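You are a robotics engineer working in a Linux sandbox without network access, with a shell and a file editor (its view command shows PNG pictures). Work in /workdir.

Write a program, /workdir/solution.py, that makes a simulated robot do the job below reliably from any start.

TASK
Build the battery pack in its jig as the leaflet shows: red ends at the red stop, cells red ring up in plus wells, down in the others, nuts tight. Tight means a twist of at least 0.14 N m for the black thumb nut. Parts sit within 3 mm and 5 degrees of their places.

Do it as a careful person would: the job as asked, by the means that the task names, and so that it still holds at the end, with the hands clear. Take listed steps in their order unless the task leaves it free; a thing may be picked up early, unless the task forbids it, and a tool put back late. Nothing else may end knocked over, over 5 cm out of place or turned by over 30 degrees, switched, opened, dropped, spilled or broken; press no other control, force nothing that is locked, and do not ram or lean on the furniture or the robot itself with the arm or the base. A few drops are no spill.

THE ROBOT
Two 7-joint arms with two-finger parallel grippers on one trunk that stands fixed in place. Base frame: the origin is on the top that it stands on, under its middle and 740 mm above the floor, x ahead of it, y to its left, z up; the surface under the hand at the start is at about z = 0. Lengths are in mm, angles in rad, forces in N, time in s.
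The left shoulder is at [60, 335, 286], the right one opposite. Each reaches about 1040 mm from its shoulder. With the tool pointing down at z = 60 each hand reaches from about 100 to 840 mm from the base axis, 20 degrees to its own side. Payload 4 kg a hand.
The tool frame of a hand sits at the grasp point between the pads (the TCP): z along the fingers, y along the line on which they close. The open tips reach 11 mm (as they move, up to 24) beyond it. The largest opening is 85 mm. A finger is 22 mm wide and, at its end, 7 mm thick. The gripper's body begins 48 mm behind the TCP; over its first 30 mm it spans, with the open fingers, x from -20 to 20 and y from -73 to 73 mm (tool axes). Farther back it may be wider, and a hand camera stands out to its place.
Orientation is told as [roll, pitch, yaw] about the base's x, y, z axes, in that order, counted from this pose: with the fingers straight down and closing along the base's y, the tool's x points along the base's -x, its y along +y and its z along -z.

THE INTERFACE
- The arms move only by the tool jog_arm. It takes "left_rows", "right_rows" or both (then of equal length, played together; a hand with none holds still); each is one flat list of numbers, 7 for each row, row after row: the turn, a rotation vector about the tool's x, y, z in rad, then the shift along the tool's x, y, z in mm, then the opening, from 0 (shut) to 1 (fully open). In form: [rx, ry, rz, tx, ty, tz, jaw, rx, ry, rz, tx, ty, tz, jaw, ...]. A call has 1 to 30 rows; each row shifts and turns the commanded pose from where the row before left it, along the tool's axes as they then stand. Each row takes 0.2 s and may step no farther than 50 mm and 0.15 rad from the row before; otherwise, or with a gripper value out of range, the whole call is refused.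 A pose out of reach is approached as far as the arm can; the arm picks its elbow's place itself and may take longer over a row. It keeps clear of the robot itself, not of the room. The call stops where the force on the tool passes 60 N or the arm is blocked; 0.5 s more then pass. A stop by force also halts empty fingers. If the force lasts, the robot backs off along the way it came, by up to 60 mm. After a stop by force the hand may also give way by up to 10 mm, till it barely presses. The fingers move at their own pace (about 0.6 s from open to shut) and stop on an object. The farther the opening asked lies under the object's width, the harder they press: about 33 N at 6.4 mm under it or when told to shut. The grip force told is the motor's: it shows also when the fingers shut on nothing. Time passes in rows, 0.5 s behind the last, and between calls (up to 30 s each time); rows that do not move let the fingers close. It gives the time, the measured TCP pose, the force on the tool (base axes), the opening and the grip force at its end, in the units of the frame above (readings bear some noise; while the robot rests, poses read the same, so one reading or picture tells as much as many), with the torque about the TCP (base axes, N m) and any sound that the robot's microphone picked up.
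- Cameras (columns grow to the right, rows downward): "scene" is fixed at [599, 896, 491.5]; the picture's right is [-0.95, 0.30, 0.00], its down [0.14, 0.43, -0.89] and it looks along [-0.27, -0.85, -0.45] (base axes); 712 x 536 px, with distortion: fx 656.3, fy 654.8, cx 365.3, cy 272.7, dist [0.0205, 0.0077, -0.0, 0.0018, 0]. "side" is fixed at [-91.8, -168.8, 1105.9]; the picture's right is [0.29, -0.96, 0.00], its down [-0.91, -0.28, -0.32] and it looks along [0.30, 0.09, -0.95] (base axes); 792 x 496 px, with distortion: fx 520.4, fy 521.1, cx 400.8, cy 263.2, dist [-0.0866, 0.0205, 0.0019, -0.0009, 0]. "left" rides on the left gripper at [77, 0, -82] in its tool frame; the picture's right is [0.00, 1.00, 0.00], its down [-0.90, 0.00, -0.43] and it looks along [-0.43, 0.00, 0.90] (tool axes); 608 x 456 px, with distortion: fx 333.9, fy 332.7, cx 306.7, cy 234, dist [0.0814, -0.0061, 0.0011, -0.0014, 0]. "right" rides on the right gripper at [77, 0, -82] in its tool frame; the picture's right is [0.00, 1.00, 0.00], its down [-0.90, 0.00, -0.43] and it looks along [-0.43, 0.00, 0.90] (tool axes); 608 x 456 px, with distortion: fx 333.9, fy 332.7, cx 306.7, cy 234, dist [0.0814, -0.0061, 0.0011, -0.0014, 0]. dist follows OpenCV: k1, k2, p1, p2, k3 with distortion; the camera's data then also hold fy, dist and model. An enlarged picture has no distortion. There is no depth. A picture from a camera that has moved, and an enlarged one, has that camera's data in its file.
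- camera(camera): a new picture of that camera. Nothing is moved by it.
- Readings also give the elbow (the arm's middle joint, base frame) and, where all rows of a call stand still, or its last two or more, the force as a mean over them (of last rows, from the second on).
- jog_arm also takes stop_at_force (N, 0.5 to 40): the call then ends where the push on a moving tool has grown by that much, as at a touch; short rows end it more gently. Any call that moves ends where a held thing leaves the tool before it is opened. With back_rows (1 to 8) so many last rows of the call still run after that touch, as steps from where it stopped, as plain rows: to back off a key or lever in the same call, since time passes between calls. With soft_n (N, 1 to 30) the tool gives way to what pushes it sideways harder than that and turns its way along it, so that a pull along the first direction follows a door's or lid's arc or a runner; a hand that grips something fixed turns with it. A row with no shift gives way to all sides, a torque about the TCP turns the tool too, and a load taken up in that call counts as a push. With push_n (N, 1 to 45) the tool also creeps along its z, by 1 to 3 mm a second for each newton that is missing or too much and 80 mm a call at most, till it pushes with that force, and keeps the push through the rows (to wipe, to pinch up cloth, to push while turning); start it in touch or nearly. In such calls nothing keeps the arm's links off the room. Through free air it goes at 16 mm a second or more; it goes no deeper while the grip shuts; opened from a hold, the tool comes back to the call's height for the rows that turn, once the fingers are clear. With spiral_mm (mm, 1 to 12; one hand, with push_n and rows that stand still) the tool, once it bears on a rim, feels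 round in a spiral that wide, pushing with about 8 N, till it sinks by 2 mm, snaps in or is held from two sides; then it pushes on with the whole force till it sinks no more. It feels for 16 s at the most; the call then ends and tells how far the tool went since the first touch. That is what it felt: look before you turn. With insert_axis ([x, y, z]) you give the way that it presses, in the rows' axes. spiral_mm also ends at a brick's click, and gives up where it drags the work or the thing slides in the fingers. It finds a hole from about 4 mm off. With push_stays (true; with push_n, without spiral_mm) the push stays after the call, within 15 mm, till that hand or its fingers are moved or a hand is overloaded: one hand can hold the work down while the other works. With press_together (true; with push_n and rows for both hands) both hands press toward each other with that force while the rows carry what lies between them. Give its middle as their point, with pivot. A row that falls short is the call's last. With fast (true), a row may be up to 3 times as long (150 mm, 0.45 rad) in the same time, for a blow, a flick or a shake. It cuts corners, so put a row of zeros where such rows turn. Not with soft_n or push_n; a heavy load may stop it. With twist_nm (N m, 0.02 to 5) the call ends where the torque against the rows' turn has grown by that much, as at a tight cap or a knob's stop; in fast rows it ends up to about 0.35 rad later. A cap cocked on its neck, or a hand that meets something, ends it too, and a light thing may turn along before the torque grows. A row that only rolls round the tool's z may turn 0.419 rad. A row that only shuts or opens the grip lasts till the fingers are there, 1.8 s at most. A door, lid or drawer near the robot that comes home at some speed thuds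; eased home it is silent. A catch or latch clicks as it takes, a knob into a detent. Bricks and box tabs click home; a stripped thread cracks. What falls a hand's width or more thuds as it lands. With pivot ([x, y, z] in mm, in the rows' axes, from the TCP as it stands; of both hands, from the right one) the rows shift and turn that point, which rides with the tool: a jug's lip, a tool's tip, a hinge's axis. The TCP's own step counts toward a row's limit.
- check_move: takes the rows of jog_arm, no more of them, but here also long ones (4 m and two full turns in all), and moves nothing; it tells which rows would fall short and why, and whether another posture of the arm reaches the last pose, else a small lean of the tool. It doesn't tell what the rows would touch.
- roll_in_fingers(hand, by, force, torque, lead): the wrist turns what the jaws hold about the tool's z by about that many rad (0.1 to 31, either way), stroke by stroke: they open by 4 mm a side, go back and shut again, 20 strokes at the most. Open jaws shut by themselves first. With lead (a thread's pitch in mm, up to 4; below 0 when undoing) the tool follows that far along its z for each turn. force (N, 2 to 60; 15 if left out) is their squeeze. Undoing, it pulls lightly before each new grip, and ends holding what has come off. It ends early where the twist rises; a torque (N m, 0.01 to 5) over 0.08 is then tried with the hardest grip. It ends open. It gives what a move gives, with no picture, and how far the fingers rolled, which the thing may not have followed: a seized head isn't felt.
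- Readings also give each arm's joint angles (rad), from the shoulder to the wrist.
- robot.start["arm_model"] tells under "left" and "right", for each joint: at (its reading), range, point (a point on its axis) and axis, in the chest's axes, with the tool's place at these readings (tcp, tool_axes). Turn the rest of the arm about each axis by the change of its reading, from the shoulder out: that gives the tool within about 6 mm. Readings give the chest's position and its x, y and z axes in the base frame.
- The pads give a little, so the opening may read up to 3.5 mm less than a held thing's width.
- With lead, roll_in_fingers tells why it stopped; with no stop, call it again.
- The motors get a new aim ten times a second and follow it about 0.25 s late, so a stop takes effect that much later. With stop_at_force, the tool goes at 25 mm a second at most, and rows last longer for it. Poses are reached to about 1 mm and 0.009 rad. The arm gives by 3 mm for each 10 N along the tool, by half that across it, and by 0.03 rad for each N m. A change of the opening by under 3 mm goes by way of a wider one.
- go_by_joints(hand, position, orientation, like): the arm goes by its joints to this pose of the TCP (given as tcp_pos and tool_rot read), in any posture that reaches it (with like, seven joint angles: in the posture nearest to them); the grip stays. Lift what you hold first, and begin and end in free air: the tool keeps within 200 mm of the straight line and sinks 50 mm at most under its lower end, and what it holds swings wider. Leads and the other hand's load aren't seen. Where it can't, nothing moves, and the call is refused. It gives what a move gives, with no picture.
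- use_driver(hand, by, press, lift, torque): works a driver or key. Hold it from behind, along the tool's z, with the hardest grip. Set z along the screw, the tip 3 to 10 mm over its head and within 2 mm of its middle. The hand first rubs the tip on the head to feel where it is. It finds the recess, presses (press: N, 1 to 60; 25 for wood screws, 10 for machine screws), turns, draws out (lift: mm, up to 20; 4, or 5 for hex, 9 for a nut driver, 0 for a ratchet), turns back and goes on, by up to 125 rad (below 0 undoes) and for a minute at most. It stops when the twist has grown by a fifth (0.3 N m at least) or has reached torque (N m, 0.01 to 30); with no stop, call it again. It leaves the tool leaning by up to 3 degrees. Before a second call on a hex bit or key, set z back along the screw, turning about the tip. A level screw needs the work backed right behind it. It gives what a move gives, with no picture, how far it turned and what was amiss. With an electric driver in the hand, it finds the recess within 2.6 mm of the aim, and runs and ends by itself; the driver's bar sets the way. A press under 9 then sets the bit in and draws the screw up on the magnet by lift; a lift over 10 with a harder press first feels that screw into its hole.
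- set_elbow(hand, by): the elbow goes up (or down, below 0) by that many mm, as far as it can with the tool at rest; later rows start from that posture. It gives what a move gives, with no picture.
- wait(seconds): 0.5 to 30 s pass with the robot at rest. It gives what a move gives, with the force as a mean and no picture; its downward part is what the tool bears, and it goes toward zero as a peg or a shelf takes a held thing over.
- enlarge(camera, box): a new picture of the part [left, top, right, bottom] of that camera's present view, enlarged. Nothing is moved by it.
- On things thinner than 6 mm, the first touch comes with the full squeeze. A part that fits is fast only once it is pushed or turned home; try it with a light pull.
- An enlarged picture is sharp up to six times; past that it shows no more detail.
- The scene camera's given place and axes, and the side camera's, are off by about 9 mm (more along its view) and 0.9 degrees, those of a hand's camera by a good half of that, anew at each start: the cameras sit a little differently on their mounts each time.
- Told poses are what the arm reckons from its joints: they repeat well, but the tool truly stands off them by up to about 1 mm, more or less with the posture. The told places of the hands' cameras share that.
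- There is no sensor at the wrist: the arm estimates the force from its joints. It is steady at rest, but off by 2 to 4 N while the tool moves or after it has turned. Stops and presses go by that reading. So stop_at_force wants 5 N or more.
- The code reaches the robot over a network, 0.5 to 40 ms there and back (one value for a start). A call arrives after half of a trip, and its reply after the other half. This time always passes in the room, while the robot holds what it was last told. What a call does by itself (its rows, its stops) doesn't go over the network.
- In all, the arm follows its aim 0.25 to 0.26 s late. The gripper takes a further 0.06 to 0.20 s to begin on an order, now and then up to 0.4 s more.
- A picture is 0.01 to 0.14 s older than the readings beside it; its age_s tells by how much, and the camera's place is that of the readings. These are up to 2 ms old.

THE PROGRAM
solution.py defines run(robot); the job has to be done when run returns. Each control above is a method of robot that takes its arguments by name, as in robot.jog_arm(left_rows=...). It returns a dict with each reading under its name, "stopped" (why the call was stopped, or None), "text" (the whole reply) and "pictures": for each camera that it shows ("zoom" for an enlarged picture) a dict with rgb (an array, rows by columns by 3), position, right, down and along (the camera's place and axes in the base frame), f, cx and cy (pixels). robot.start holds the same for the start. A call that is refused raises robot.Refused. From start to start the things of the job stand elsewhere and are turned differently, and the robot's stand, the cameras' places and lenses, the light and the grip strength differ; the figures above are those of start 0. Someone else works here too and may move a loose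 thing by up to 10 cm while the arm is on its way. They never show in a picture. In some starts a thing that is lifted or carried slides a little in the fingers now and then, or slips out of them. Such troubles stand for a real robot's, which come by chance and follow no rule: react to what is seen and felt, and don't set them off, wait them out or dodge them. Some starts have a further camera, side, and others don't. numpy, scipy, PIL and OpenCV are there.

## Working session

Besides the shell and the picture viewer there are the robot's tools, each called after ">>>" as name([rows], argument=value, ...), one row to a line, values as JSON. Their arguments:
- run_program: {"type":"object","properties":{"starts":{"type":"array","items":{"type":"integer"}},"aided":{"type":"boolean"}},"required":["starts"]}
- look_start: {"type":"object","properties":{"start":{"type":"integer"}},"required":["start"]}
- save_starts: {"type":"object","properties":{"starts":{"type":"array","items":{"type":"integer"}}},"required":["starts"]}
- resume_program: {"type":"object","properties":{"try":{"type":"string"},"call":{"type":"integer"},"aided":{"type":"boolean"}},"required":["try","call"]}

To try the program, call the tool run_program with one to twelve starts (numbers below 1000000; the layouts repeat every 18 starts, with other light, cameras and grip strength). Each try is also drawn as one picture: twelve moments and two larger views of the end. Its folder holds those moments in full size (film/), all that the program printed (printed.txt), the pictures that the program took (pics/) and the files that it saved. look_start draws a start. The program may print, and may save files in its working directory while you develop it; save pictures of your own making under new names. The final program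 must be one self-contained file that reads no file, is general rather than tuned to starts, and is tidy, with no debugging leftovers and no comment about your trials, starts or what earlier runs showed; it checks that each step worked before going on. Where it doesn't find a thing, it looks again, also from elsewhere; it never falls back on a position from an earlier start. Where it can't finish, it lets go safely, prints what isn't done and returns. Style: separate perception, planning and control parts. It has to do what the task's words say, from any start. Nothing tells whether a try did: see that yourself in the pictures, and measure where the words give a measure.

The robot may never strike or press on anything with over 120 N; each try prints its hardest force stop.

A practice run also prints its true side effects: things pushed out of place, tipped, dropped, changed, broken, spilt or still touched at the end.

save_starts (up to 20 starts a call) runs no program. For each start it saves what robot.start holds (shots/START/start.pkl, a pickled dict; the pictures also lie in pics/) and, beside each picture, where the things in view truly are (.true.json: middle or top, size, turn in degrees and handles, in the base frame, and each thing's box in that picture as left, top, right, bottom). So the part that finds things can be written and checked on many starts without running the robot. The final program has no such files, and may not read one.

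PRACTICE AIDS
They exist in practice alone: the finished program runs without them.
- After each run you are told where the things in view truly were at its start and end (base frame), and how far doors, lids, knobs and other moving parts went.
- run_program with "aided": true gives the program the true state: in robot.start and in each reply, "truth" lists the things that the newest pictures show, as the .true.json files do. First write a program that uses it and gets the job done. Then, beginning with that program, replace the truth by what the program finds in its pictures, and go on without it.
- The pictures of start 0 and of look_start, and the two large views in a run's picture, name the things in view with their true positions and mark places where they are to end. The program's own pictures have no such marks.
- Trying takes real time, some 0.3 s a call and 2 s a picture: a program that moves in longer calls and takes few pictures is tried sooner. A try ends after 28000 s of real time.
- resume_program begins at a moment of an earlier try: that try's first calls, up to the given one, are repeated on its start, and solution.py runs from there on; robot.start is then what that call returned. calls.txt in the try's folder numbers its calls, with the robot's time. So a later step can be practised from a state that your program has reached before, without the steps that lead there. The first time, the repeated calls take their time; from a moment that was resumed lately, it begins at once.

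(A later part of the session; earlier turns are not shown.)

View /workdir/tmp/a.png

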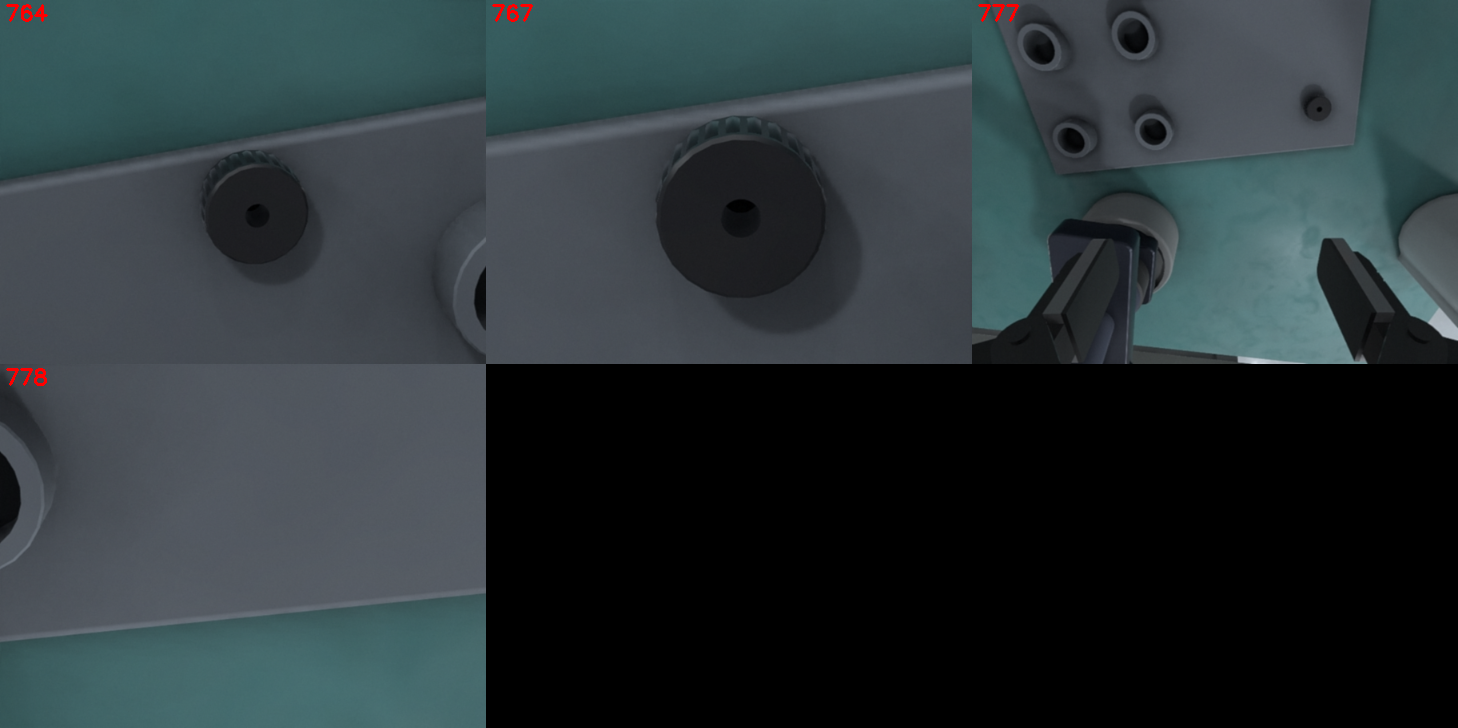

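```bash
cd /workdir; wc -l src/*; cat dev/build.sh; cat src/45_detection.py
```

```text
   289 src/10_geometry.py
   245 src/20_shapes.py
   265 src/30_vision.py
   167 src/40_world.py
   345 src/45_detection.py
   561 src/50_planning.py
   163 src/60_control.py
   223 src/65_skills.py
   276 src/68_handler.py
   152 src/70_job.py
  2686 total
#!/bin/bash
# usage: dev/build.sh [extra files]  -> solution.py
cd /workdir; python3 - "$@" <<'P'
import sys,glob
fs=sorted(glob.glob('src/*.py'))+sys.argv[1:]
open('solution.py','w').write('\n\n\n'.join(open(f).read().strip('\n') for f in fs)+'\n')
P
# =============================================================================
# Perception: finding things in pictures
# =============================================================================

class Evidence:
    """For each pixel of a view: by how much each colour would explain it better than what is known."""

    def __init__(self, view, world, without=()):
        self.view = view
        self.likeness = view.odds @ LIKENESS
        self.robot = view.silhouette(solid.corners(4.0) for solid in view.robot)
        self.taken = np.zeros_like(self.robot)
        self.expected = np.zeros(view.odds.shape, bool)
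        self.expected[..., TABLE] = True
        self.expected[..., GREY:WHITE + 1] = ~view.silhouette([world.table_corners])[..., None]
        for thing in world.standing(without):
            self.explain(thing)

    def explain(self, thing):
        kind, solids = thing.kind, placed(thing.pose, thing.kind.shape.bulk)
        if kind in PLATES:
            self.expected[self.view.silhouette([solids.pop(0).corners(2.0)]), GREY] = True
        covered = self.view.silhouette(solid.corners(12.0 if kind in TALL else 1.5) for solid in solids)
        colours = kind.shape.colours[kind.shape.colours < OTHER]
        self.expected[covered] |= kind in TALL or (LIKENESS[:, colours] > 0.25).any(1)
        holes = [s for s in placed(thing.pose, kind.solids) if s.mark and s.colour in (OTHER, DARK)]
        self.expected[self.view.silhouette(hole.corners(2.0) for hole in holes), DARK] = True
        self.taken |= covered
        self.__dict__.pop("gains", None)

    def gains(self):
        gains = self.likeness - (self.view.odds * self.expected).sum(-1, keepdims=True) - np.float32(0.15)
        gains[self.taken] = np.maximum(gains[self.taken], -0.25)
        gains[self.robot] = 0
        return np.pad(gains, ((1, 1), (1, 1), (0, 0)))

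    def blobs(self, kind, world):
        """Unexplained patches of a kind's key colour: their areas, and points on them."""
        mask = (self.gains[1:-1, 1:-1, kind.key] > 0.45).astype(np.uint8)
        count, labels, stats, middles = cv2.connectedComponentsWithStats(
            cv2.morphologyEx(mask, cv2.MORPH_OPEN, np.ones((3, 3))))
        height = min(kind.key_middle[2], 40)
        for index, spot in enumerate(self.view.at_height(middles, height)):
            area = stats[index, cv2.CC_STAT_AREA] / self.view.scale(spot) ** 2
            if index and area > 0.035 * kind.key_area and depth_in(world.table, spot) > -25:
                yield area, np.argwhere(labels == index)[:, ::-1]

    def merit(self, spot, radius):
        """How openly and how steeply the view shows the table round a spot."""
        pixels = self.view.project(spot + radius * np.array([0 * X, X, Y, -X, -Y]))
        columns, rows = np.round(pixels[self.view.holds(pixels)]).astype(int).T
        return (~self.robot[rows, columns]).sum() / 5 * unit(self.view.eye - spot)[2]

    def sample(self, kind, poses):
        """Where a kind's surface patches fall at each pose, and how much of the picture each covers."""
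        view, surface = self.view, kind.surface
        frames = (inv(view.pose) @ poses).astype(np.float32)
        points = frames[:, :3, :3] @ surface.points.T.astype(np.float32) + frames[:, :3, 3:]
        normals = frames[:, :3, :3] @ surface.normals.T.astype(np.float32)
        depths = np.maximum(points[:, 2], 30)
        shares = np.maximum(-(points * normals).sum(1), 0) * surface.areas.astype(np.float32) / depths ** 3
        columns, rows = (np.clip(points[:, k] / depths * view.focal[k] + view.centre[k] + 1.5, 0, view.size[k] + 1)
                         .astype(np.int32) for k in (0, 1))
        return rows, columns, shares

    def score(self, kind, poses, near):
        """The area, at the distance of near, that a kind explains at each pose."""
        rows, columns, shares = self.sample(kind, poses)
        depth = self.view.focal[0] / self.view.scale(near)
        return (self.gains[rows, columns, kind.surface.colours] * shares).sum(1) * depth ** 2

    def match(self, kind, where):
        """Which shares of a kind at a pose lie open to view, and show their own colour there."""
        rows, columns, shares = (found[0] for found in self.sample(kind, where[None]))
        shares = shares / max(shares.sum(), 1e-12)
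        agree = self.gains[rows, columns, kind.surface.colours] > 0.15
        return shares @ (agree | np.pad(~self.taken & ~self.robot, 1)[rows, columns]), shares @ agree


def trial_poses(kind, up, view, pixels, levels, random):
    """Poses with that side up in which a kind's key colour falls on a patch of pixels."""
    keys = kind.surface.points[kind.surface.colours == kind.key]
    count = 24 if kind.round and abs(up[2]) else 144 if kind.size < 100 else 288
    blend = (np.arange(count) % 4 / 3)[:, None]
    batches = []
    for level in levels:
        rest = shift(0, 0, level) @ kind.resting(up)
        poses = np.tile(rest, (count, 1, 1))
        poses[:, :3] = spins(2, np.arange(count) * 2 * PI / count) @ rest[:3]
        anchors, targets = (points[random.integers(len(points), size=count)] for points in (keys, pixels))
        anchors = kind.key_middle + blend * (anchors - kind.key_middle)
        targets = pixels.mean(0) + blend * (targets - pixels.mean(0))
        anchors = np.einsum("nij,nj->ni", poses[:, :3, :3], anchors) + poses[:, :3, 3]
        poses[:, :2, 3] += (view.at_height(targets, anchors[:, 2:]) - anchors)[:, :2]
        batches.append(poses)
    return np.vstack(batches)


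def climb(kind, start, score, random, rounds, reach):
    """Improves a pose by trying many small changes of it; returns its score and the pose."""
    upright = kind not in PARTS
    arms = carry(start, kind.skin) - carry(start, kind.middle)
    for stride in reach * 0.72 ** np.arange(rounds):
        axes = start[:3, :3]
        levers = np.sqrt((np.cross(arms[:, None], axes.T) ** 2).sum(2).mean(0))
        steps = random.normal(size=(40, 6)) * stride * (random.random((40, 6)) < 0.6)
        steps[:, 3:] = np.clip(steps[:, 3:] / np.maximum(levers, 25), -0.3, 0.3) @ axes.T
        steps *= (1, 1, 0, 0, 0, 1) if upright else (1, 1, 0.6, 0.6, 0.6, 1)
        steps[0] = 0
        middle = carry(start, kind.middle)

        def changed(by):
            poses = np.tile(start, (len(by), 1, 1))
            poses[:, :3, 3] -= middle
            poses[:, :3] = Rotation.from_rotvec(by[:, 3:]).as_matrix() @ poses[:, :3]
            poses[:, :3, 3] += middle + by[:, :3]
            return poses

        order = np.argsort(-score(changed(steps)))
        finalists = changed(np.array([steps[order[:count]].mean(0) for count in (1, 3, 8)]))
        scores = score(finalists)
        start = finalists[scores.argmax()]
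    return scores.max(), start


def search(kind, batches, levels, evidence, random):
    """For each batch of trial poses that shows promise, the pose near them that explains the views best."""
    near = (batches[0] @ np.r_[kind.middle, 1])[:, :3].mean(0)
    ups = np.array([twin[:3, :3] @ up for up in kind.ups for twin in kind.twins])
    hull = kind.skin[::3].T

    def score(poses):
        lean = 1 - (poses[:, 2, :3] @ ups.T).max(1)
        afloat = np.abs((poses[:, 2, :3] @ hull).min(1) + poses[:, 2, 3] - np.c_[levels]).min(0)
        found = sum(e.score(kind, poses, near) for e in evidence) / len(evidence)
        return found / kind.face - (0.5 if kind.size > 100 else 1.5) * lean - 0.02 * np.maximum(afloat - 2, 0)

    reach, found = 4 + kind.size / 25, []
    scores = [score(trials) for trials in batches]
    for trials, values in zip(batches, scores):
        if values.max() < max(map(np.max, scores)) - 0.35 and trials is not batches[0]:
            continue
        starts = []
        for index in np.argsort(-values)[:60]:
            if len(starts) < 4 and not any(kind.alike(trials[index], old, 25 + kind.size / 8, 0.5) for old in starts):
                starts.append(trials[index])
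        climbed = sorted((climb(kind, start, score, random, 5, reach) for start in starts), key=lambda c: -c[0])
        rivals = [c for c in climbed[1:] if c[0] > climbed[0][0] - 0.2
                  and not kind.alike(c[1], climbed[0][1], 10 + kind.size / 20, 0.6) and kind is not NUT]
        found += [climb(kind, start, score, random, 8, reach / 2) for value, start in climbed[:1] + rivals[:1]
                  if value > -0.1]
    return [(value, where) for value, where in found
            if value > max(f[0] for f in found) - (0.5 if kind is NUT else 0.25)]


def bore_contrast(nut, view):
    """By how much a nut's bore is darker than all of the face round it, as a log ratio."""
    def ring(radius):
        return np.array([radius * ray_of(k * PI / 5) for k in range(10)])

    middles = np.vstack([np.zeros(3), ring(0.8), ring(1.6)]) + 11 * Z
    points = middles[:, None] + np.vstack([np.zeros(3), ring(5.8)])
    pixels = view.project(carry(nut.pose, points)).astype(np.float32)
    logs = np.log(cv2.remap(view.blurred(0.7), pixels, None, cv2.INTER_CUBIC).clip(0).mean(2) + 3)
    return max(0.0, (logs[:, 1:].min(1) - logs[:, 0] - 0.5 * np.ptp(logs[:, 1:], axis=1)).max())


def refit(thing, views, world, span):
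    """Fits a thing's edges to views, lying flat if what is under it allows that; returns the fit's support."""
    kind, others = thing.kind, world.solids([thing])
    for view in views:
        view.blockers = Shape(view.robot + others)

    def fitted(start, spread):
        guess, cameras = Guess(kind.shape, start, spread), [view.pose for view in views]
        fit([guess], views, span)
        for view, camera in zip(views, cameras):
            view.pose = camera
        return guess

    flat = (6, 6, 0.3, 0.002, 0.002, 0.1)
    best = fitted(thing.pose, (6, 6, 5, 0.12, 0.12, 0.1) if kind in PARTS else flat)
    if kind in PARTS:
        least, bearing = best.support - 0.1, world.grounded(thing, best.pose, views[-1].eye)
        rests = [(rest, flat) for start in (bearing, thing.pose) if (rest := world.laid_flat(thing, start)) is not None]
        rests = rests[:1] + [(bearing, (6, 6, 0.4, 0.06, 0.06, 0.1))]
        best = next((guess for guess in itertools.starmap(fitted, rests) if guess.support > least), best)
    thing.pose = kind.unspun(best.pose)
    return best.support


def shows(thing, evidence, least=0.55):
    """Whether enough of a thing lies open to view, and mostly in its own colours."""
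    open_share, agreeing = np.sum([e.match(thing.kind, thing.pose) for e in evidence], axis=0)
    return open_share > 0.45 and agreeing > least * open_share


def appraise(thing, score, evidence, world):
    """Fits a thing to the evidence, and tells how much speaks for it there."""
    views = [e.view for e in evidence]
    worth = min(score, 0.8) + 1.5 * refit(thing, views, world, 4.0) - 0.15 * (thing.pose[2, 2] < 0.7)
    worth -= 0.08 * max(0, -2 - thing.skin[:, 2].min())
    if thing.kind is NUT:
        bore = min(1.0, 3 * max(bore_contrast(thing, view) for view in views))
        worth += bore - 0.65 if thing.pose[2, 2] > 0.7 else -0.35
    return worth


def candidates(kind, view, pixels, evidence, world, random):
    """Things of a kind that may lie on a patch of pixels, each with its worth."""
    levels = world.levels(view, pixels.mean(0)) + [18] * (kind is BOARD) if kind in PARTS else [0]
    batches = [trial_poses(kind, up, view, pixels, levels, random) for up in kind.ups]
    for score, where in search(kind, batches, levels, evidence, random):
        thing = Thing(kind, where)
        if score > 0.1 and shows(thing, evidence) and (kind not in PARTS or not world.buried(thing)):
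            yield appraise(thing, score, evidence, world), thing


def detect(world, views, kinds, eager=False):
    """Adds to the world the missing things of these kinds that the views show."""
    random = np.random.default_rng(len(world.things))
    evidence = [Evidence(view, world) for view in views] if world.missing(kinds) else []
    for kind in world.missing(kinds):
        least = (1.35 if kind in PARTS else 0.7) - 0.25 * eager
        known = None
        while known != len(world.things) and world.missing([kind]):
            known, found = len(world.things), []
            tried = [spot for phantom, spot in world.phantoms if phantom is kind]
            blobs = sorted(((abs(math.log(area / (0.3 * kind.key_area))), pixels, e) for e in evidence
                            for area, pixels in e.blobs(kind, world)), key=lambda blob: blob[0])
            budget = len(tried) + (36 if kind is NUT else 12)
            for _, pixels, seen_in in blobs:
                spot = seen_in.view.at_height(pixels.mean(0), min(kind.key_middle[2], 40))
                if len(tried) < budget and all(norm((spot - old)[:2]) > 8 + kind.size / 12 for old in tried):
                    tried.append(spot)
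                    best = sorted(evidence, key=lambda e: -e.merit(spot, kind.size / 2))[:3]
                    best = [e for e in best if e is seen_in or e.merit(spot, kind.size / 2) > 0.25] or [seen_in]
                    found += [(*c, best) for c in candidates(kind, seen_in.view, pixels, best, world, random)]
            for worth, thing, best in sorted(found, key=lambda f: -f[0]):
                if (worth > least and world.missing([kind]) and shows(thing, best, 0.3)
                        and (kind not in PARTS or not world.buried(thing))):
                    world.things.append(thing)
                    for e in evidence:
                        e.explain(thing)


def presence(thing, view, world, without=()):
    """Which share of a thing lies open to a view, and how much of that shows in its colours, give or take 3 mm."""
    surface = thing.kind.surface
    points = carry(thing.pose, surface.points)
    rays = unit(points - view.eye)
    shares = np.maximum(-(rays * (surface.normals @ thing.pose[:3, :3].T)).sum(1), 0) * surface.areas
    shares /= shares.sum()
    hidden = Shape(view.robot + world.solids([thing, *without])).cast(view.eye, rays, 2.0)[0]
    shares *= (hidden > np.linalg.norm(points - view.eye, axis=1) - 4) & (rays @ view.pose[:3, 2] > 0.3)
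    shares *= view.holds(view.project(points), 8)
    best = 0.0
    for dx, dy in itertools.product((0, -3, 3), repeat=2):
        columns, rows = np.round(np.clip(view.project(points + (dx, dy, 0)), 0, view.size - 1)).astype(int).T
        best = max(best, shares @ ((view.odds[rows, columns] * LIKENESS.T[surface.colours]).sum(1) > 0.25))
    return shares.sum(), best / max(shares.sum(), 1e-9)


def review(world, view, focus=None):
    """Forgets the loose parts that a view shows to be gone, and fits those near the focus anew."""
    for thing in world.loose():
        open_share, agreeing = presence(thing, view, world)
        steep = unit(view.eye - thing.middle)[2] > 0.6
        if open_share > 0.4 and agreeing < 0.45 and steep:
            world.things.remove(thing)
            world.lost_at = thing.middle
        elif open_share > 0.6 and focus is not None and np.linalg.norm(thing.skin - focus, axis=1).min() < 110:
            before = thing.pose
            if refit(thing, [view], world, 5.0) < 0.55:
                thing.pose = before


def confirm(thing, view, world):
    """Looks hard at a thing that is to be picked: corrects its pose, or forgets it. Tells whether it is there."""
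    kind, evidence = thing.kind, [Evidence(view, world, [thing])]
    world.things.remove(thing)
    keys = carry(thing.pose, kind.surface.points[kind.surface.colours == kind.key])
    rivals = list(candidates(kind, view, view.project(keys), evidence, world, np.random.default_rng(0)))
    score = evidence[0].score(kind, thing.pose[None], thing.middle)[0] / kind.face
    worth, best = max(rivals + [(appraise(thing, score, evidence, world) + 0.1, thing)], key=lambda rival: rival[0])
    if worth < 1.3:
        world.phantoms.append((kind, thing.middle))
        return False
    thing.pose = best.pose
    world.things.append(thing)
    return True


def held_guess(kind, where, tool):
    return Guess(kind.shape, where, (4, 0.6, 4, 0.015, 0.08, 0.015), tool)


def slid_poses(kind, where, tool, view, world):
    """Poses that a held part may have slid to, judging by its colours."""
    slides = np.array([tool @ shift(x, 0, z) @ turn(Y, angle) @ inv(tool) @ where for x, z, angle in itertools.product(
        np.arange(-15, 16, 3), np.arange(-6, 19, 3), np.linspace(-0.9, 0.9, 13) * (1 if kind.size < 100 else 0.6))])
    evidence = Evidence(view, world)
    found = []
    for index in np.argsort(-evidence.score(kind, slides, carry(where, kind.middle)))[:100]:
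        if len(found) < 3 and not any(kind.alike(slides[index], other, 4, 0.15) for other in found):
            found.append(slides[index])
    return found


def locate_held(part, tool, view, world):
    """The fit of a held part in a view of the holding hand's own camera."""
    view.wobble, view.blockers = (0.05, 0.0002), Shape(view.robot)

    def fitted(start):
        guess = held_guess(part.kind, start, tool)
        fit([guess], [view], 4.0)
        agreeing = presence(Thing(part.kind, guess.pose), view, world)[1]
        return guess.support + agreeing, guess

    worth, best = fitted(part.pose)
    if worth < 1.62:
        rivals = [fitted(start) for start in slid_poses(part.kind, part.pose, tool, view, world)]
        rivals = [rival for rival in rivals if rival[1].support > best.support + 0.05]
        worth, best = max([(worth + 0.08, best)] + rivals, key=lambda found: found[0])
    return best


def locate_on_base(guesses, slot, views, world):
    """Fits a part together with the base of its slot, from one guess after the other
    till one fits well; returns the best fits of the part and of the base."""
    things, shape = world.base(slot)
    level = shift(*things[0].pose[:2, 3], JIG_FLOOR * (slot.base is CASE)) @ turn(Z, heading(things[0].pose))
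    cameras, found = [view.pose for view in views], []
    for part in guesses:
        for view, camera in zip(views, cameras):
            view.pose, view.blockers = camera, Shape(view.robot + world.solids(things + [slot.thing]))
        base = Guess(shape, level, (1.5, 1.5, 0.8, 0.002, 0.002, 0.01))
        fit([part, base], views, 3.5)
        if min(part.support, base.support) < 0.8:
            fit([part, base], views, 3.5)
        found.append((part.support + base.support + 0.06 * (not found), part, base))
        if part.support > 0.72:
            break
    return max(found, key=lambda entry: entry[0])[1:]
```

```bash
cd /workdir; cat tmp/r1.py; cat dev/rp.py; ls dev
```

```text
exec(open('dev/rp.py').read())
import pickle
HELD=[]
_lh=locate_held
def locate_held(part,tool,view,world):
    HELD.append((_H.calls,copy.copy(part),tool,copy.copy(view),world)); return _lh(part,tool,view,world)
job,F=fits('021_start25',92,136)
for n,part,tool,view,world in HELD:
    view.wobble, view.blockers = (0.05, 0.0002), Shape(view.robot)
    R=[]
    for x,z,a in itertools.product((-8,0,8),(0,8,16),(-0.3,-0.2,-0.1,0,0.1,0.2,0.3)):
        g=held_guess(part.kind,tool@shift(x,0,z)@turn(Y,a)@inv(tool)@part.pose,tool); fit([g],[view],4.0); R.append((g.support,g.count,(x,z,a),g.pose))
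    R.sort(key=lambda r:-r[0])
    print(n,'prior',fmt(rel(np.eye(4),inv(part.pose)@tool)))
    for s,c,st,p in R[:4]: print('    %.2f %d'%(s,c),st,fmt(rel(np.eye(4),inv(tool)@p@inv(part.pose)@tool)))
    print('   slid',[fmt(rel(np.eye(4),inv(tool)@p@inv(part.pose)@tool)) for p in slid_poses(part.kind,part.pose,tool,view,world)])
# helpers: exec(open('dev/rp.py').read()); F=fits(run,ck,last) -> list of (call, guesses, views, before, cams, span)
import sys
LIB=1
exec(open('/workdir/dev/replay.py').read())
def fits(d,ck,last,quiet=True):
    d=glob.glob(f'/workdir/runs/{d}*')[0] if not d.startswith('/') else d
    job=opened(d,ck,last); F=[]; inner=_G['fit']
    if quiet: _H.out=open('/dev/null','w')
    def fit(gs,vs,span):
        rec=(_H.calls,[copy.copy(g) for g in gs],[copy.copy(v) for v in vs],span); r=inner(gs,vs,span); F.append(rec); return r
    _G['fit']=fit
    if ck:
        def once(): del job.scout.survey
        job.scout.survey=once
    try: job.run()
    except Done: pass
    _G['fit']=inner; _H.out=sys.stdout
    return job,F
def again(rec,span=None,times=1,mod=None,pick=None):
    n,gs,vs,sp=rec; gs=[copy.copy(g) for g in gs]; vs=[copy.copy(v) for v in (vs if pick is None else [vs[i] for i in pick])]
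    if mod: mod(gs,vs)
    for _ in range(times): cov=_fit(gs,vs,span or sp)
    return gs,vs,cov
all_detect.sh
all_dry.sh
base.py
brief.sh
build.sh
calib0.py
dry.py
dshow.py
ed.py
exp1.py
exp2.py
exp3.py
exp4.py
exp5.py
hook.py
kin.py
m_fing.py
m_jig.py
m_parts.py
mont.py
odd.py
off.py
ov.py
replay.py
rp.py
stats.py
summ.py
t_detect.py
tools.py
v_crop.py
v_ortho.py
v_survey.py
```

```bash
cd /workdir; cat src/68_handler.py src/70_job.py
```

```text
# =============================================================================
# Skills: handling parts
# =============================================================================

class Handler:
    """Picks parts up, passes them on and puts them in."""

    def __init__(self, crew, scout):
        self.crew, self.scout, self.world, self.plan = crew, scout, crew.world, crew.plan

    def pick(self, pick):
        thing, arm = pick.thing, pick.reach.arm
        arm.set_opening(FULL_OPENING)
        self.crew.travel(arm, pick.reach.postures)
        first = self.scout.check_target(arm, thing)
        tool, reach = self.renewed(pick)
        if not reach and self.plan.scenery().distance(
                carry(above(tool, NEAR, pick.slanted), hand_probes(round(arm.opening))[0])).min() < 4:
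            raise Setback(f"the {thing.kind.name} has to be taken in another way")
        arm.move(above(tool, NEAR, pick.slanted))
        self.scout.check_again(arm, thing, first)
        _, reach = self.renewed(pick)
        if not reach:
            raise Setback(f"the {thing.kind.name} has to be taken in another way")
        arm.set_opening(reach.opening)
        arm.move(above(reach.tool, 24, pick.slanted))
        arm.jog(reach.tool, 4, stop_at_force=10)
        miss = inv(reach.tool) @ arm.pose
        if norm(miss[:3, 3]) > 4:
            raise Setback(f"the fingers met something on the way to the {thing.kind.name}")
        self.grip(arm, thing, Grip(pick.twin @ pick.grip.pose @ shift(miss[:3, 3] * [1, 0, 1]), pick.grip.width))
        arm.move(above(arm.pose, 25, pick.slanted), 6, stop_at_force=25)
        arm.move(reach.near)
        arm.move(reach.hover)
        self.scout.check_grip(arm)

    def renewed(self, pick):
        """The tool's pose for a pick with its thing where it now is, and the reach to it if there is room."""
        thing, old = pick.thing, pick.reach
        twins = [turn(Z, angle) for angle in np.arange(180) * PI / 90] if thing.kind.round else thing.kind.twins
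        pick.twin = min(twins, key=lambda twin: norm(between(old.tool, thing.pose @ twin @ pick.grip.pose)[3:]))
        tool = thing.pose @ pick.twin @ pick.grip.pose
        change = between(old.tool, tool)
        if norm(change[:3]) > 20 or norm(change[3:]) > 0.4:
            raise Setback(f"the {thing.kind.name} lies otherwise than it seemed")
        return tool, self.plan.grasp(old.arm, pick, moved(old.hover, change))

    def grip(self, arm, thing, grip):
        """Shuts the fingers on a thing."""
        opening = arm.opening
        arm.set_opening(0)
        if not arm.fits(grip):
            arm.set_opening(opening)
            raise Setback(f"the fingers did not shut on the {thing.kind.name}")
        arm.held, arm.grip, thing.state = thing, grip, "held"

    def let_go(self, arm, opening):
        thing, arm.held = arm.held, None
        thing.pose, thing.state = arm.part_pose, "loose"
        arm.set_opening(opening)
        return thing

    def hand_over(self, handover):
        giver, reach = handover.give.arm, handover.take
        taker, thing = reach.arm, giver.held
        self.crew.travel(giver, handover.give.postures[0])
        taker.set_opening(FULL_OPENING)
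        self.crew.travel(taker, reach.postures, True)
        before = giver.grip.pose
        self.scout.check_grip(giver)
        slide = between(before, giver.grip.pose)
        if norm(slide[:3]) > 5 or norm(slide[3:]) > 0.15:
            raise Setback(f"the {thing.kind.name} has slid in the fingers")
        tool = self.scout.sight_handover(giver, taker) @ handover.grip.pose
        try:
            taker.move(tool @ shift(-38 * Z))
            taker.set_opening(reach.opening)
            taker.move(tool, 4, stop_at_force=10)
            self.grip(taker, thing, handover.grip)
        except Setback:
            taker.jog(reach.hover, 10)
            raise
        giver.held = None
        try:
            giver.set_opening(handover.give.opening)
        finally:
            giver.jog(giver.pose @ shift(-70 * Z), 15)
        giver.set_opening(FULL_OPENING)

    def set_down(self, reach):
        arm = reach.arm
        self.crew.travel(arm, reach.postures)
        self.scout.check_around(arm, reach.tool[:3, 3])
        if self.plan.clearance(arm, reach.postures, reach.opening, self.plan.scenery(), arm.load(), -8.0).min() < 0:
            raise Setback("the spot on the table is taken")
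        arm.move(reach.near)
        arm.move(shift(0, 0, 12) @ reach.tool)
        arm.jog(shift(0, 0, -4) @ reach.tool, 1.5, stop_at_force=7)
        thing = self.let_go(arm, reach.opening)
        flat = self.world.laid_flat(thing, thing.pose)
        thing.pose = thing.kind.unspun(thing.pose if flat is None else flat)
        self.back_off(reach)
        self.scout.check_around(arm, thing.middle)

    def set_down_here(self, arm):
        """Lowers a part straight down till it bears, and lets go of it."""
        arm.jog(shift(0, 0, -arm.pose[2, 3]) @ arm.pose, 4, stop_at_force=7)
        self.let_go(arm, arm.opening + 10)
        self.crew.rise(arm)

    def back_off(self, reach):
        arm = reach.arm
        arm.jog(above(arm.pose, 24), 8)
        for way in (reach.near, reach.hover):
            if way[2, 3] > arm.pose[2, 3]:
                arm.jog(pose(arm.pose[:3, :3], way[:3, 3]))
        arm.set_opening(FULL_OPENING)

    def post_observer(self, reach, slot):
        """Brings the other hand's camera to where it sees the slot from the side; None if there is no such place."""
        arm = reach.arm
        observer, low = self.plan.other(arm), shift(0, 0, slot.entry + 6) @ reach.tool
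        skin = slot.kind.skin[::max(1, len(slot.kind.skin) // 40)]
        targets = carry(low @ inv(arm.grip.pose), skin)
        hands = [solid for tool in (low, reach.tool) for solid in placed(tool, hand_solids(arm.opening + 8))]
        extra = arm.solids() + hands + arm.chain.solids(reach.postures[0], arm.opening)[-3:]
        unsure = unit(targets.mean(0) - carry(low, CAMERA[:3, 3])) if slot.kind is NUT else reach.tool[:3, 0]
        found = self.plan.viewpoint([observer], targets, (300, 360, 430), 1.0, across=[unsure], extra=extra, need=0.3)
        if found:
            observer.set_opening(FULL_OPENING)
            self.crew.travel(observer, found[1], True)
        return found and observer

    def seated_tool(self, arm, slot):
        """The tool's pose at which the held part sits in its slot."""
        seat, part = self.world.seat(slot), arm.part_pose
        if slot.kind.round:
            return pose(swing(part[:3, 2], seat[:3, 2]) @ part[:3, :3], seat[:3, 3]) @ arm.grip.pose
        return min((seat @ twin for twin in slot.kind.twins), key=lambda s: norm(between(part, s)[3:])) @ arm.grip.pose

    def align(self, reach, observer, slot):
        """Brings a held part square over its slot, just short of touching."""
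        arm = reach.arm
        for look in range(4):
            self.scout.sight_slot(arm, observer, slot)
            tool = self.seated_tool(arm, slot)
            if norm(between(reach.tool, tool)[:3]) > 12 or norm(between(reach.tool, tool)[3:]) > 0.2:
                raise Setback(f"the {slot.kind.name} has slid in the fingers")
            misses = carry(tool, arm.load()) - carry(arm.pose, arm.load())
            if look and np.abs(misses[:, :2]).max() < 0.45:
                return
            arm.move(shift(0, 0, slot.entry + 4) @ tool, 12, stop_at_force=10)
            if look and np.abs(misses[:, :2]).max() < 1.0:
                return

    def lower(self, arm, slot, again):
        """Sinks an aligned part till it bears; tells whether that is in its seat.
        Only the jig is firm enough to feel round on: the pack would tip."""
        seated = self.seated_tool(arm, slot)[2, 3] + THREAD_LENGTH * (slot.kind is NUT)
        slack = 1.25 if slot.kind is NUT else 3.8 if slot.kind.size > 100 else 2.8
        arm.jog(shift(0, 0, seated - 7 - arm.pose[2, 3]) @ arm.pose, 1.5, stop_at_force=8)
        if again and slot.base is JIG and arm.pose[2, 3] > seated + slack:
            arm.feel_down(3)
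            if arm.pose[2, 3] > seated + slack:
                arm.jog(shift(0, 0, seated - 7 - arm.pose[2, 3]) @ arm.pose, 1.5, stop_at_force=8)
        return arm.pose[2, 3] < seated + slack

    def insert(self, reach, slot):
        """Puts the held part into its slot, and sees that it sits there."""
        arm, thing = reach.arm, reach.arm.held
        self.crew.travel(arm, reach.postures)
        observer = self.post_observer(reach, slot)
        before = arm.grip.pose
        self.scout.check_grip(arm)
        if norm(between(before, arm.grip.pose)[:3]) > 8 or norm(between(before, arm.grip.pose)[3:]) > 0.13:
            raise Setback(f"the {slot.kind.name} has slid in the fingers")
        arm.move(reach.near)
        try:
            for attempt, nudge in enumerate((0, 0, 1.2, -1.2)):
                self.align(reach, observer, slot)
                if nudge:
                    arm.move(shift(nudge * unit(arm.pose[:3, 0] * [1, 1, 0])) @ arm.pose)
                if self.lower(arm, slot, attempt > 0):
                    break
                arm.move(shift(0, 0, slot.entry + 8) @ self.seated_tool(arm, slot), 8)
            else:
                raise Setback(f"the {slot.kind.name} did not go into its place")
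        except Slipped:
            pass
        self.let_go(arm, arm.opening if slot.kind is NUT and arm.fits(arm.grip) else reach.opening)
        slot.thing, thing.pose = thing, self.world.seat(slot)
        if slot.kind is NUT and arm.fits(arm.grip):
            self.start_nut(arm, slot)
            arm.set_opening(reach.opening)
        self.back_off(reach)
        self.check_seat([arm] + [observer] * bool(observer), slot)

    def start_nut(self, arm, slot):
        """Runs a nut down to just over the cover, which would tilt if one nut pressed on it alone."""
        slot.screwed = 0.0
        for _ in range(2):
            rolled, resists = arm.roll(THREAD_ANGLE / 2 - 2.5, 0.06)
            slot.screwed += rolled
            if resists:
                break
        slot.thing.pose = shift(0, 0, THREAD_LENGTH * (1 - slot.screwed / THREAD_ANGLE)) @ slot.thing.pose

    def check_seat(self, arms, slot):
        """Notes a part as seated if it is seen so; else it counts as lost, after a second look from elsewhere."""
        thing = slot.thing
        for second_look in (False, True):
            if second_look:
                sights = [unit(thing.middle - carry(arms[0].pose, CAMERA[:3, 3]))]
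                found = self.plan.viewpoint(arms[:1], thing.skin[thing.skin[:, 2] > thing.skin[:, 2].max() - 3],
                                            (190, 240, 300), 0.5, sights, without=[thing])
                if found:
                    self.crew.travel(*found)
            offset = self.scout.sight_seat(arms, slot)
            if offset is not None and slot.holds(offset):
                thing.state = "seated"
                return
        slot.thing = None
        if offset is None:
            self.world.things.remove(thing)
            self.world.lost_at = thing.middle
        else:
            thing.state, thing.pose = "loose", self.world.seat(slot) @ offset
        raise Setback(f"the {slot.kind.name} does not sit in its place")

    def close_in_on_nut(self, slot):
        """Brings a hand's open fingers round a nut on its post, and feels that it is there; returns the reach."""
        nut = slot.thing
        grip = min((g for g in NUT.grips if lean_of(g.pose) < 0.01), key=lambda g: g.cost)
        reaches = [reach for arm in self.crew.arms if (reach := self.plan.put(arm, grip, slot, [nut]))]
        if not reaches:
            raise Setback("no hand reaches the nut")
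        reach = min(reaches, key=lambda r: np.abs(r.postures[-1] - r.arm.joints).sum())
        arm = reach.arm
        arm.set_opening(FULL_OPENING)
        self.crew.travel(arm, reach.postures)
        arm.move(reach.near)
        tool = pose(reach.tool[:3, :3], self.scout.sight_nut(arm, nut) + grip.pose[:3, 3])
        arm.set_opening(grip.width + 10)
        arm.move(shift(0, 0, 14) @ tool)
        arm.jog(tool, 3, stop_at_force=10)
        if arm.pose[2, 3] > tool[2, 3] + 3:
            raise Setback("the fingers met something on the way to the nut")
        arm.set_opening(grip.width - 8)
        there = arm.fits(grip)
        arm.set_opening(reach.opening)
        if not there:
            self.world.things.remove(nut)
            self.world.lost_at, slot.thing, slot.screwed = nut.middle, None, None
            raise Setback("the nut is not on its post")
        return reach

    def tighten(self, slot):
        """Turns a started nut till it is tight; tells how far it turned. One that jams is undone again."""
        nut, reach = slot.thing, self.close_in_on_nut(slot)
        arm, turned, tight = reach.arm, 0.0, False
        for torque in NUT_TORQUES:
            rolled, tight = arm.roll(30.0, torque)
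            turned += rolled
            if tight:
                break
        slot.screwed = (slot.screwed or 0.0) + turned
        jammed = tight and slot.screwed < THREAD_ANGLE / 4
        if jammed:
            arm.roll(-slot.screwed - PI, 0.3)
        nut.pose = self.world.seat(slot)
        arm.set_opening(reach.opening + 2)
        self.back_off(reach)
        if jammed or not tight:
            nut.state, slot.thing, slot.screwed = "loose", None, None
            raise Setback("the nut has not taken the thread")
        return turned
# =============================================================================
# The job
# =============================================================================

class Job:
    PATIENCE = 14                    # setbacks in one step

    def __init__(self, robot):
        self.troubles = (Setback, robot.Refused, ValueError, IndexError, cv2.error)
        self.crew = Crew(robot)
        self.world, self.plan = self.crew.world, self.crew.plan
        self.scout = Scout(self.crew)
        self.handler = Handler(self.crew, self.scout)
        self.slots, self.purpose = leaflet_steps(), "slot"
        self.tight, self.rounds = [], 0

    def undone(self):
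        return ([slot.name for slot in self.slots if not (slot.thing and slot.thing.state == "seated")]
                + [f"tightening {slot.name}" for slot in self.slots if slot.kind is NUT and slot not in self.tight])

    def run(self):
        self.scout.survey()
        if self.world.missing([JIG]):
            print("The jig was not found.")
            return
        fewest, setbacks, moves = len(self.undone()), 0, 0
        while self.undone() and setbacks < self.PATIENCE and moves < 4 * self.PATIENCE:
            self.plan.whim = 0.5 * max(0, setbacks - 1) + 0.2 * max(0, moves - 14)
            moves += 1
            try:
                self.advance()
            except self.troubles as setback:
                print(f"{self.undone()[0]}: {setback}")
                setbacks += 1
                self.recover(setbacks)
            if len(self.undone()) < fewest:
                fewest, setbacks, moves, self.plan.tried = len(self.undone()), 0, 0, []

    def advance(self):
        """Makes the next move toward the first step that is not done."""
        slot = next((slot for slot in self.slots if not (slot.thing and slot.thing.state == "seated")), None)
        holder = next((arm for arm in self.crew.arms if arm.held), None)
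        if holder:
            self.deliver(holder, slot)
        elif slot:
            self.fetch(slot)
        else:
            self.tighten_next()

    def fetch(self, slot):
        if self.world.missing() and (self.world.lost_at is not None or slot.kind is CASE):
            self.scout.find(PARTS)
        elif not self.world.loose(slot.kind):
            self.scout.find([slot.kind])
        if slot.kind is NUT and self.adopt_nut(slot):
            return
        things, in_the_way = self.world.loose(slot.kind), self.plan.in_the_way(slot)
        if not things:
            self.world.phantoms.clear()
            raise Setback(f"no {slot.kind.name} is to be seen")
        if in_the_way and in_the_way[0].kind is not slot.kind or len(in_the_way) > 1:
            things, pick = in_the_way[:1], self.plan.pick_to_set_down(in_the_way[0])
            self.purpose = "aside"
        else:
            things = in_the_way or things
            pick, self.purpose = self.plan.supply(things, slot), "slot"
        for neighbour in [] if pick else self.plan.neighbours(things):
            pick, self.purpose = self.plan.pick_to_set_down(neighbour), "aside"
            if pick:
                break
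        if not pick:
            self.scout.look_at(things[0])
            raise Setback(f"no hand can take the {things[0].kind.name}")
        self.plan.tried.append(pick.reach)
        self.handler.pick(pick)

    def deliver(self, arm, slot):
        kind = arm.held.kind
        if self.purpose == "slot" and slot and slot.kind is kind:
            if reach := self.plan.put(arm, arm.grip, slot):
                self.plan.tried.append(reach)
                return self.handler.insert(reach, slot)
            if kind not in (LINK, NUT) and (handover := self.plan.handover(arm, arm.grip, slot)):
                self.plan.tried += [handover.give, handover.take]
                return self.handler.hand_over(handover)
        if reach := self.plan.set_down(arm, kind, arm.grip):
            self.plan.tried.append(reach)
            return self.handler.set_down(reach)
        raise Setback(f"there is nowhere to put the {kind.name}")

    def adopt_nut(self, slot):
        """A nut that has been turned on its post and is seen there again may be on the thread, and is not pulled."""
        seat = self.world.seat(slot)
        for nut in self.world.loose(NUT) if slot.screwed is not None else []:
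            if norm((nut.middle - seat[:3, 3])[:2]) < 5 and nut.middle[2] > seat[2, 3]:
                slot.thing, nut.pose, nut.state = nut, seat, "seated"
                return True
        return False

    def tighten_next(self):
        """The cover rocks, so a nut that has turned far may have changed the other one's hold."""
        nuts = [slot for slot in self.slots if slot.kind is NUT]
        slot = min((slot for slot in reversed(nuts) if slot not in self.tight), key=lambda s: round(s.screwed or 0))
        turned = self.handler.tighten(slot)
        self.rounds += 1
        self.tight = self.tight * (turned < 0.3 * self.rounds) + [slot]

    def note_losses(self):
        for arm in self.crew.arms:
            if arm.held and not arm.fits(arm.grip):
                self.world.things.remove(arm.held)
                self.world.lost_at, arm.held = arm.pose[:3, 3] * [1, 1, 0], None

    def recover(self, setbacks):
        """Takes stock after a setback, and gets the hands clear."""
        self.tight = [slot for slot in self.tight if slot.thing]
        if setbacks % 4 == 0:
            self.purpose = "aside"
        for _ in range(2):
            self.note_losses()
            with contextlib.suppress(*self.troubles):
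                for arm in self.crew.arms:
                    self.crew.rise(arm)
                if setbacks % 3 == 0:
                    self.crew.go_home()
                return
        self.note_losses()

    def finish(self):
        """Puts down what is still held, and takes the hands clear."""
        self.plan.whim = 0.0
        for tries_left in (2, 1, 0):
            try:
                for arm in self.crew.arms:
                    if arm.held and tries_left and (reach := self.plan.set_down(arm, arm.held.kind, arm.grip)):
                        self.handler.set_down(reach)
                    elif arm.held:
                        self.handler.set_down_here(arm)
                self.crew.go_home()
                return
            except self.troubles:
                self.recover(1)


def run(robot):
    job = Job(robot)
    try:
        job.run()
    finally:
        job.finish()
        undone = job.undone()
        print("Not done: " + "; ".join(undone) if undone else "The pack is built and both nuts are tight.")
```

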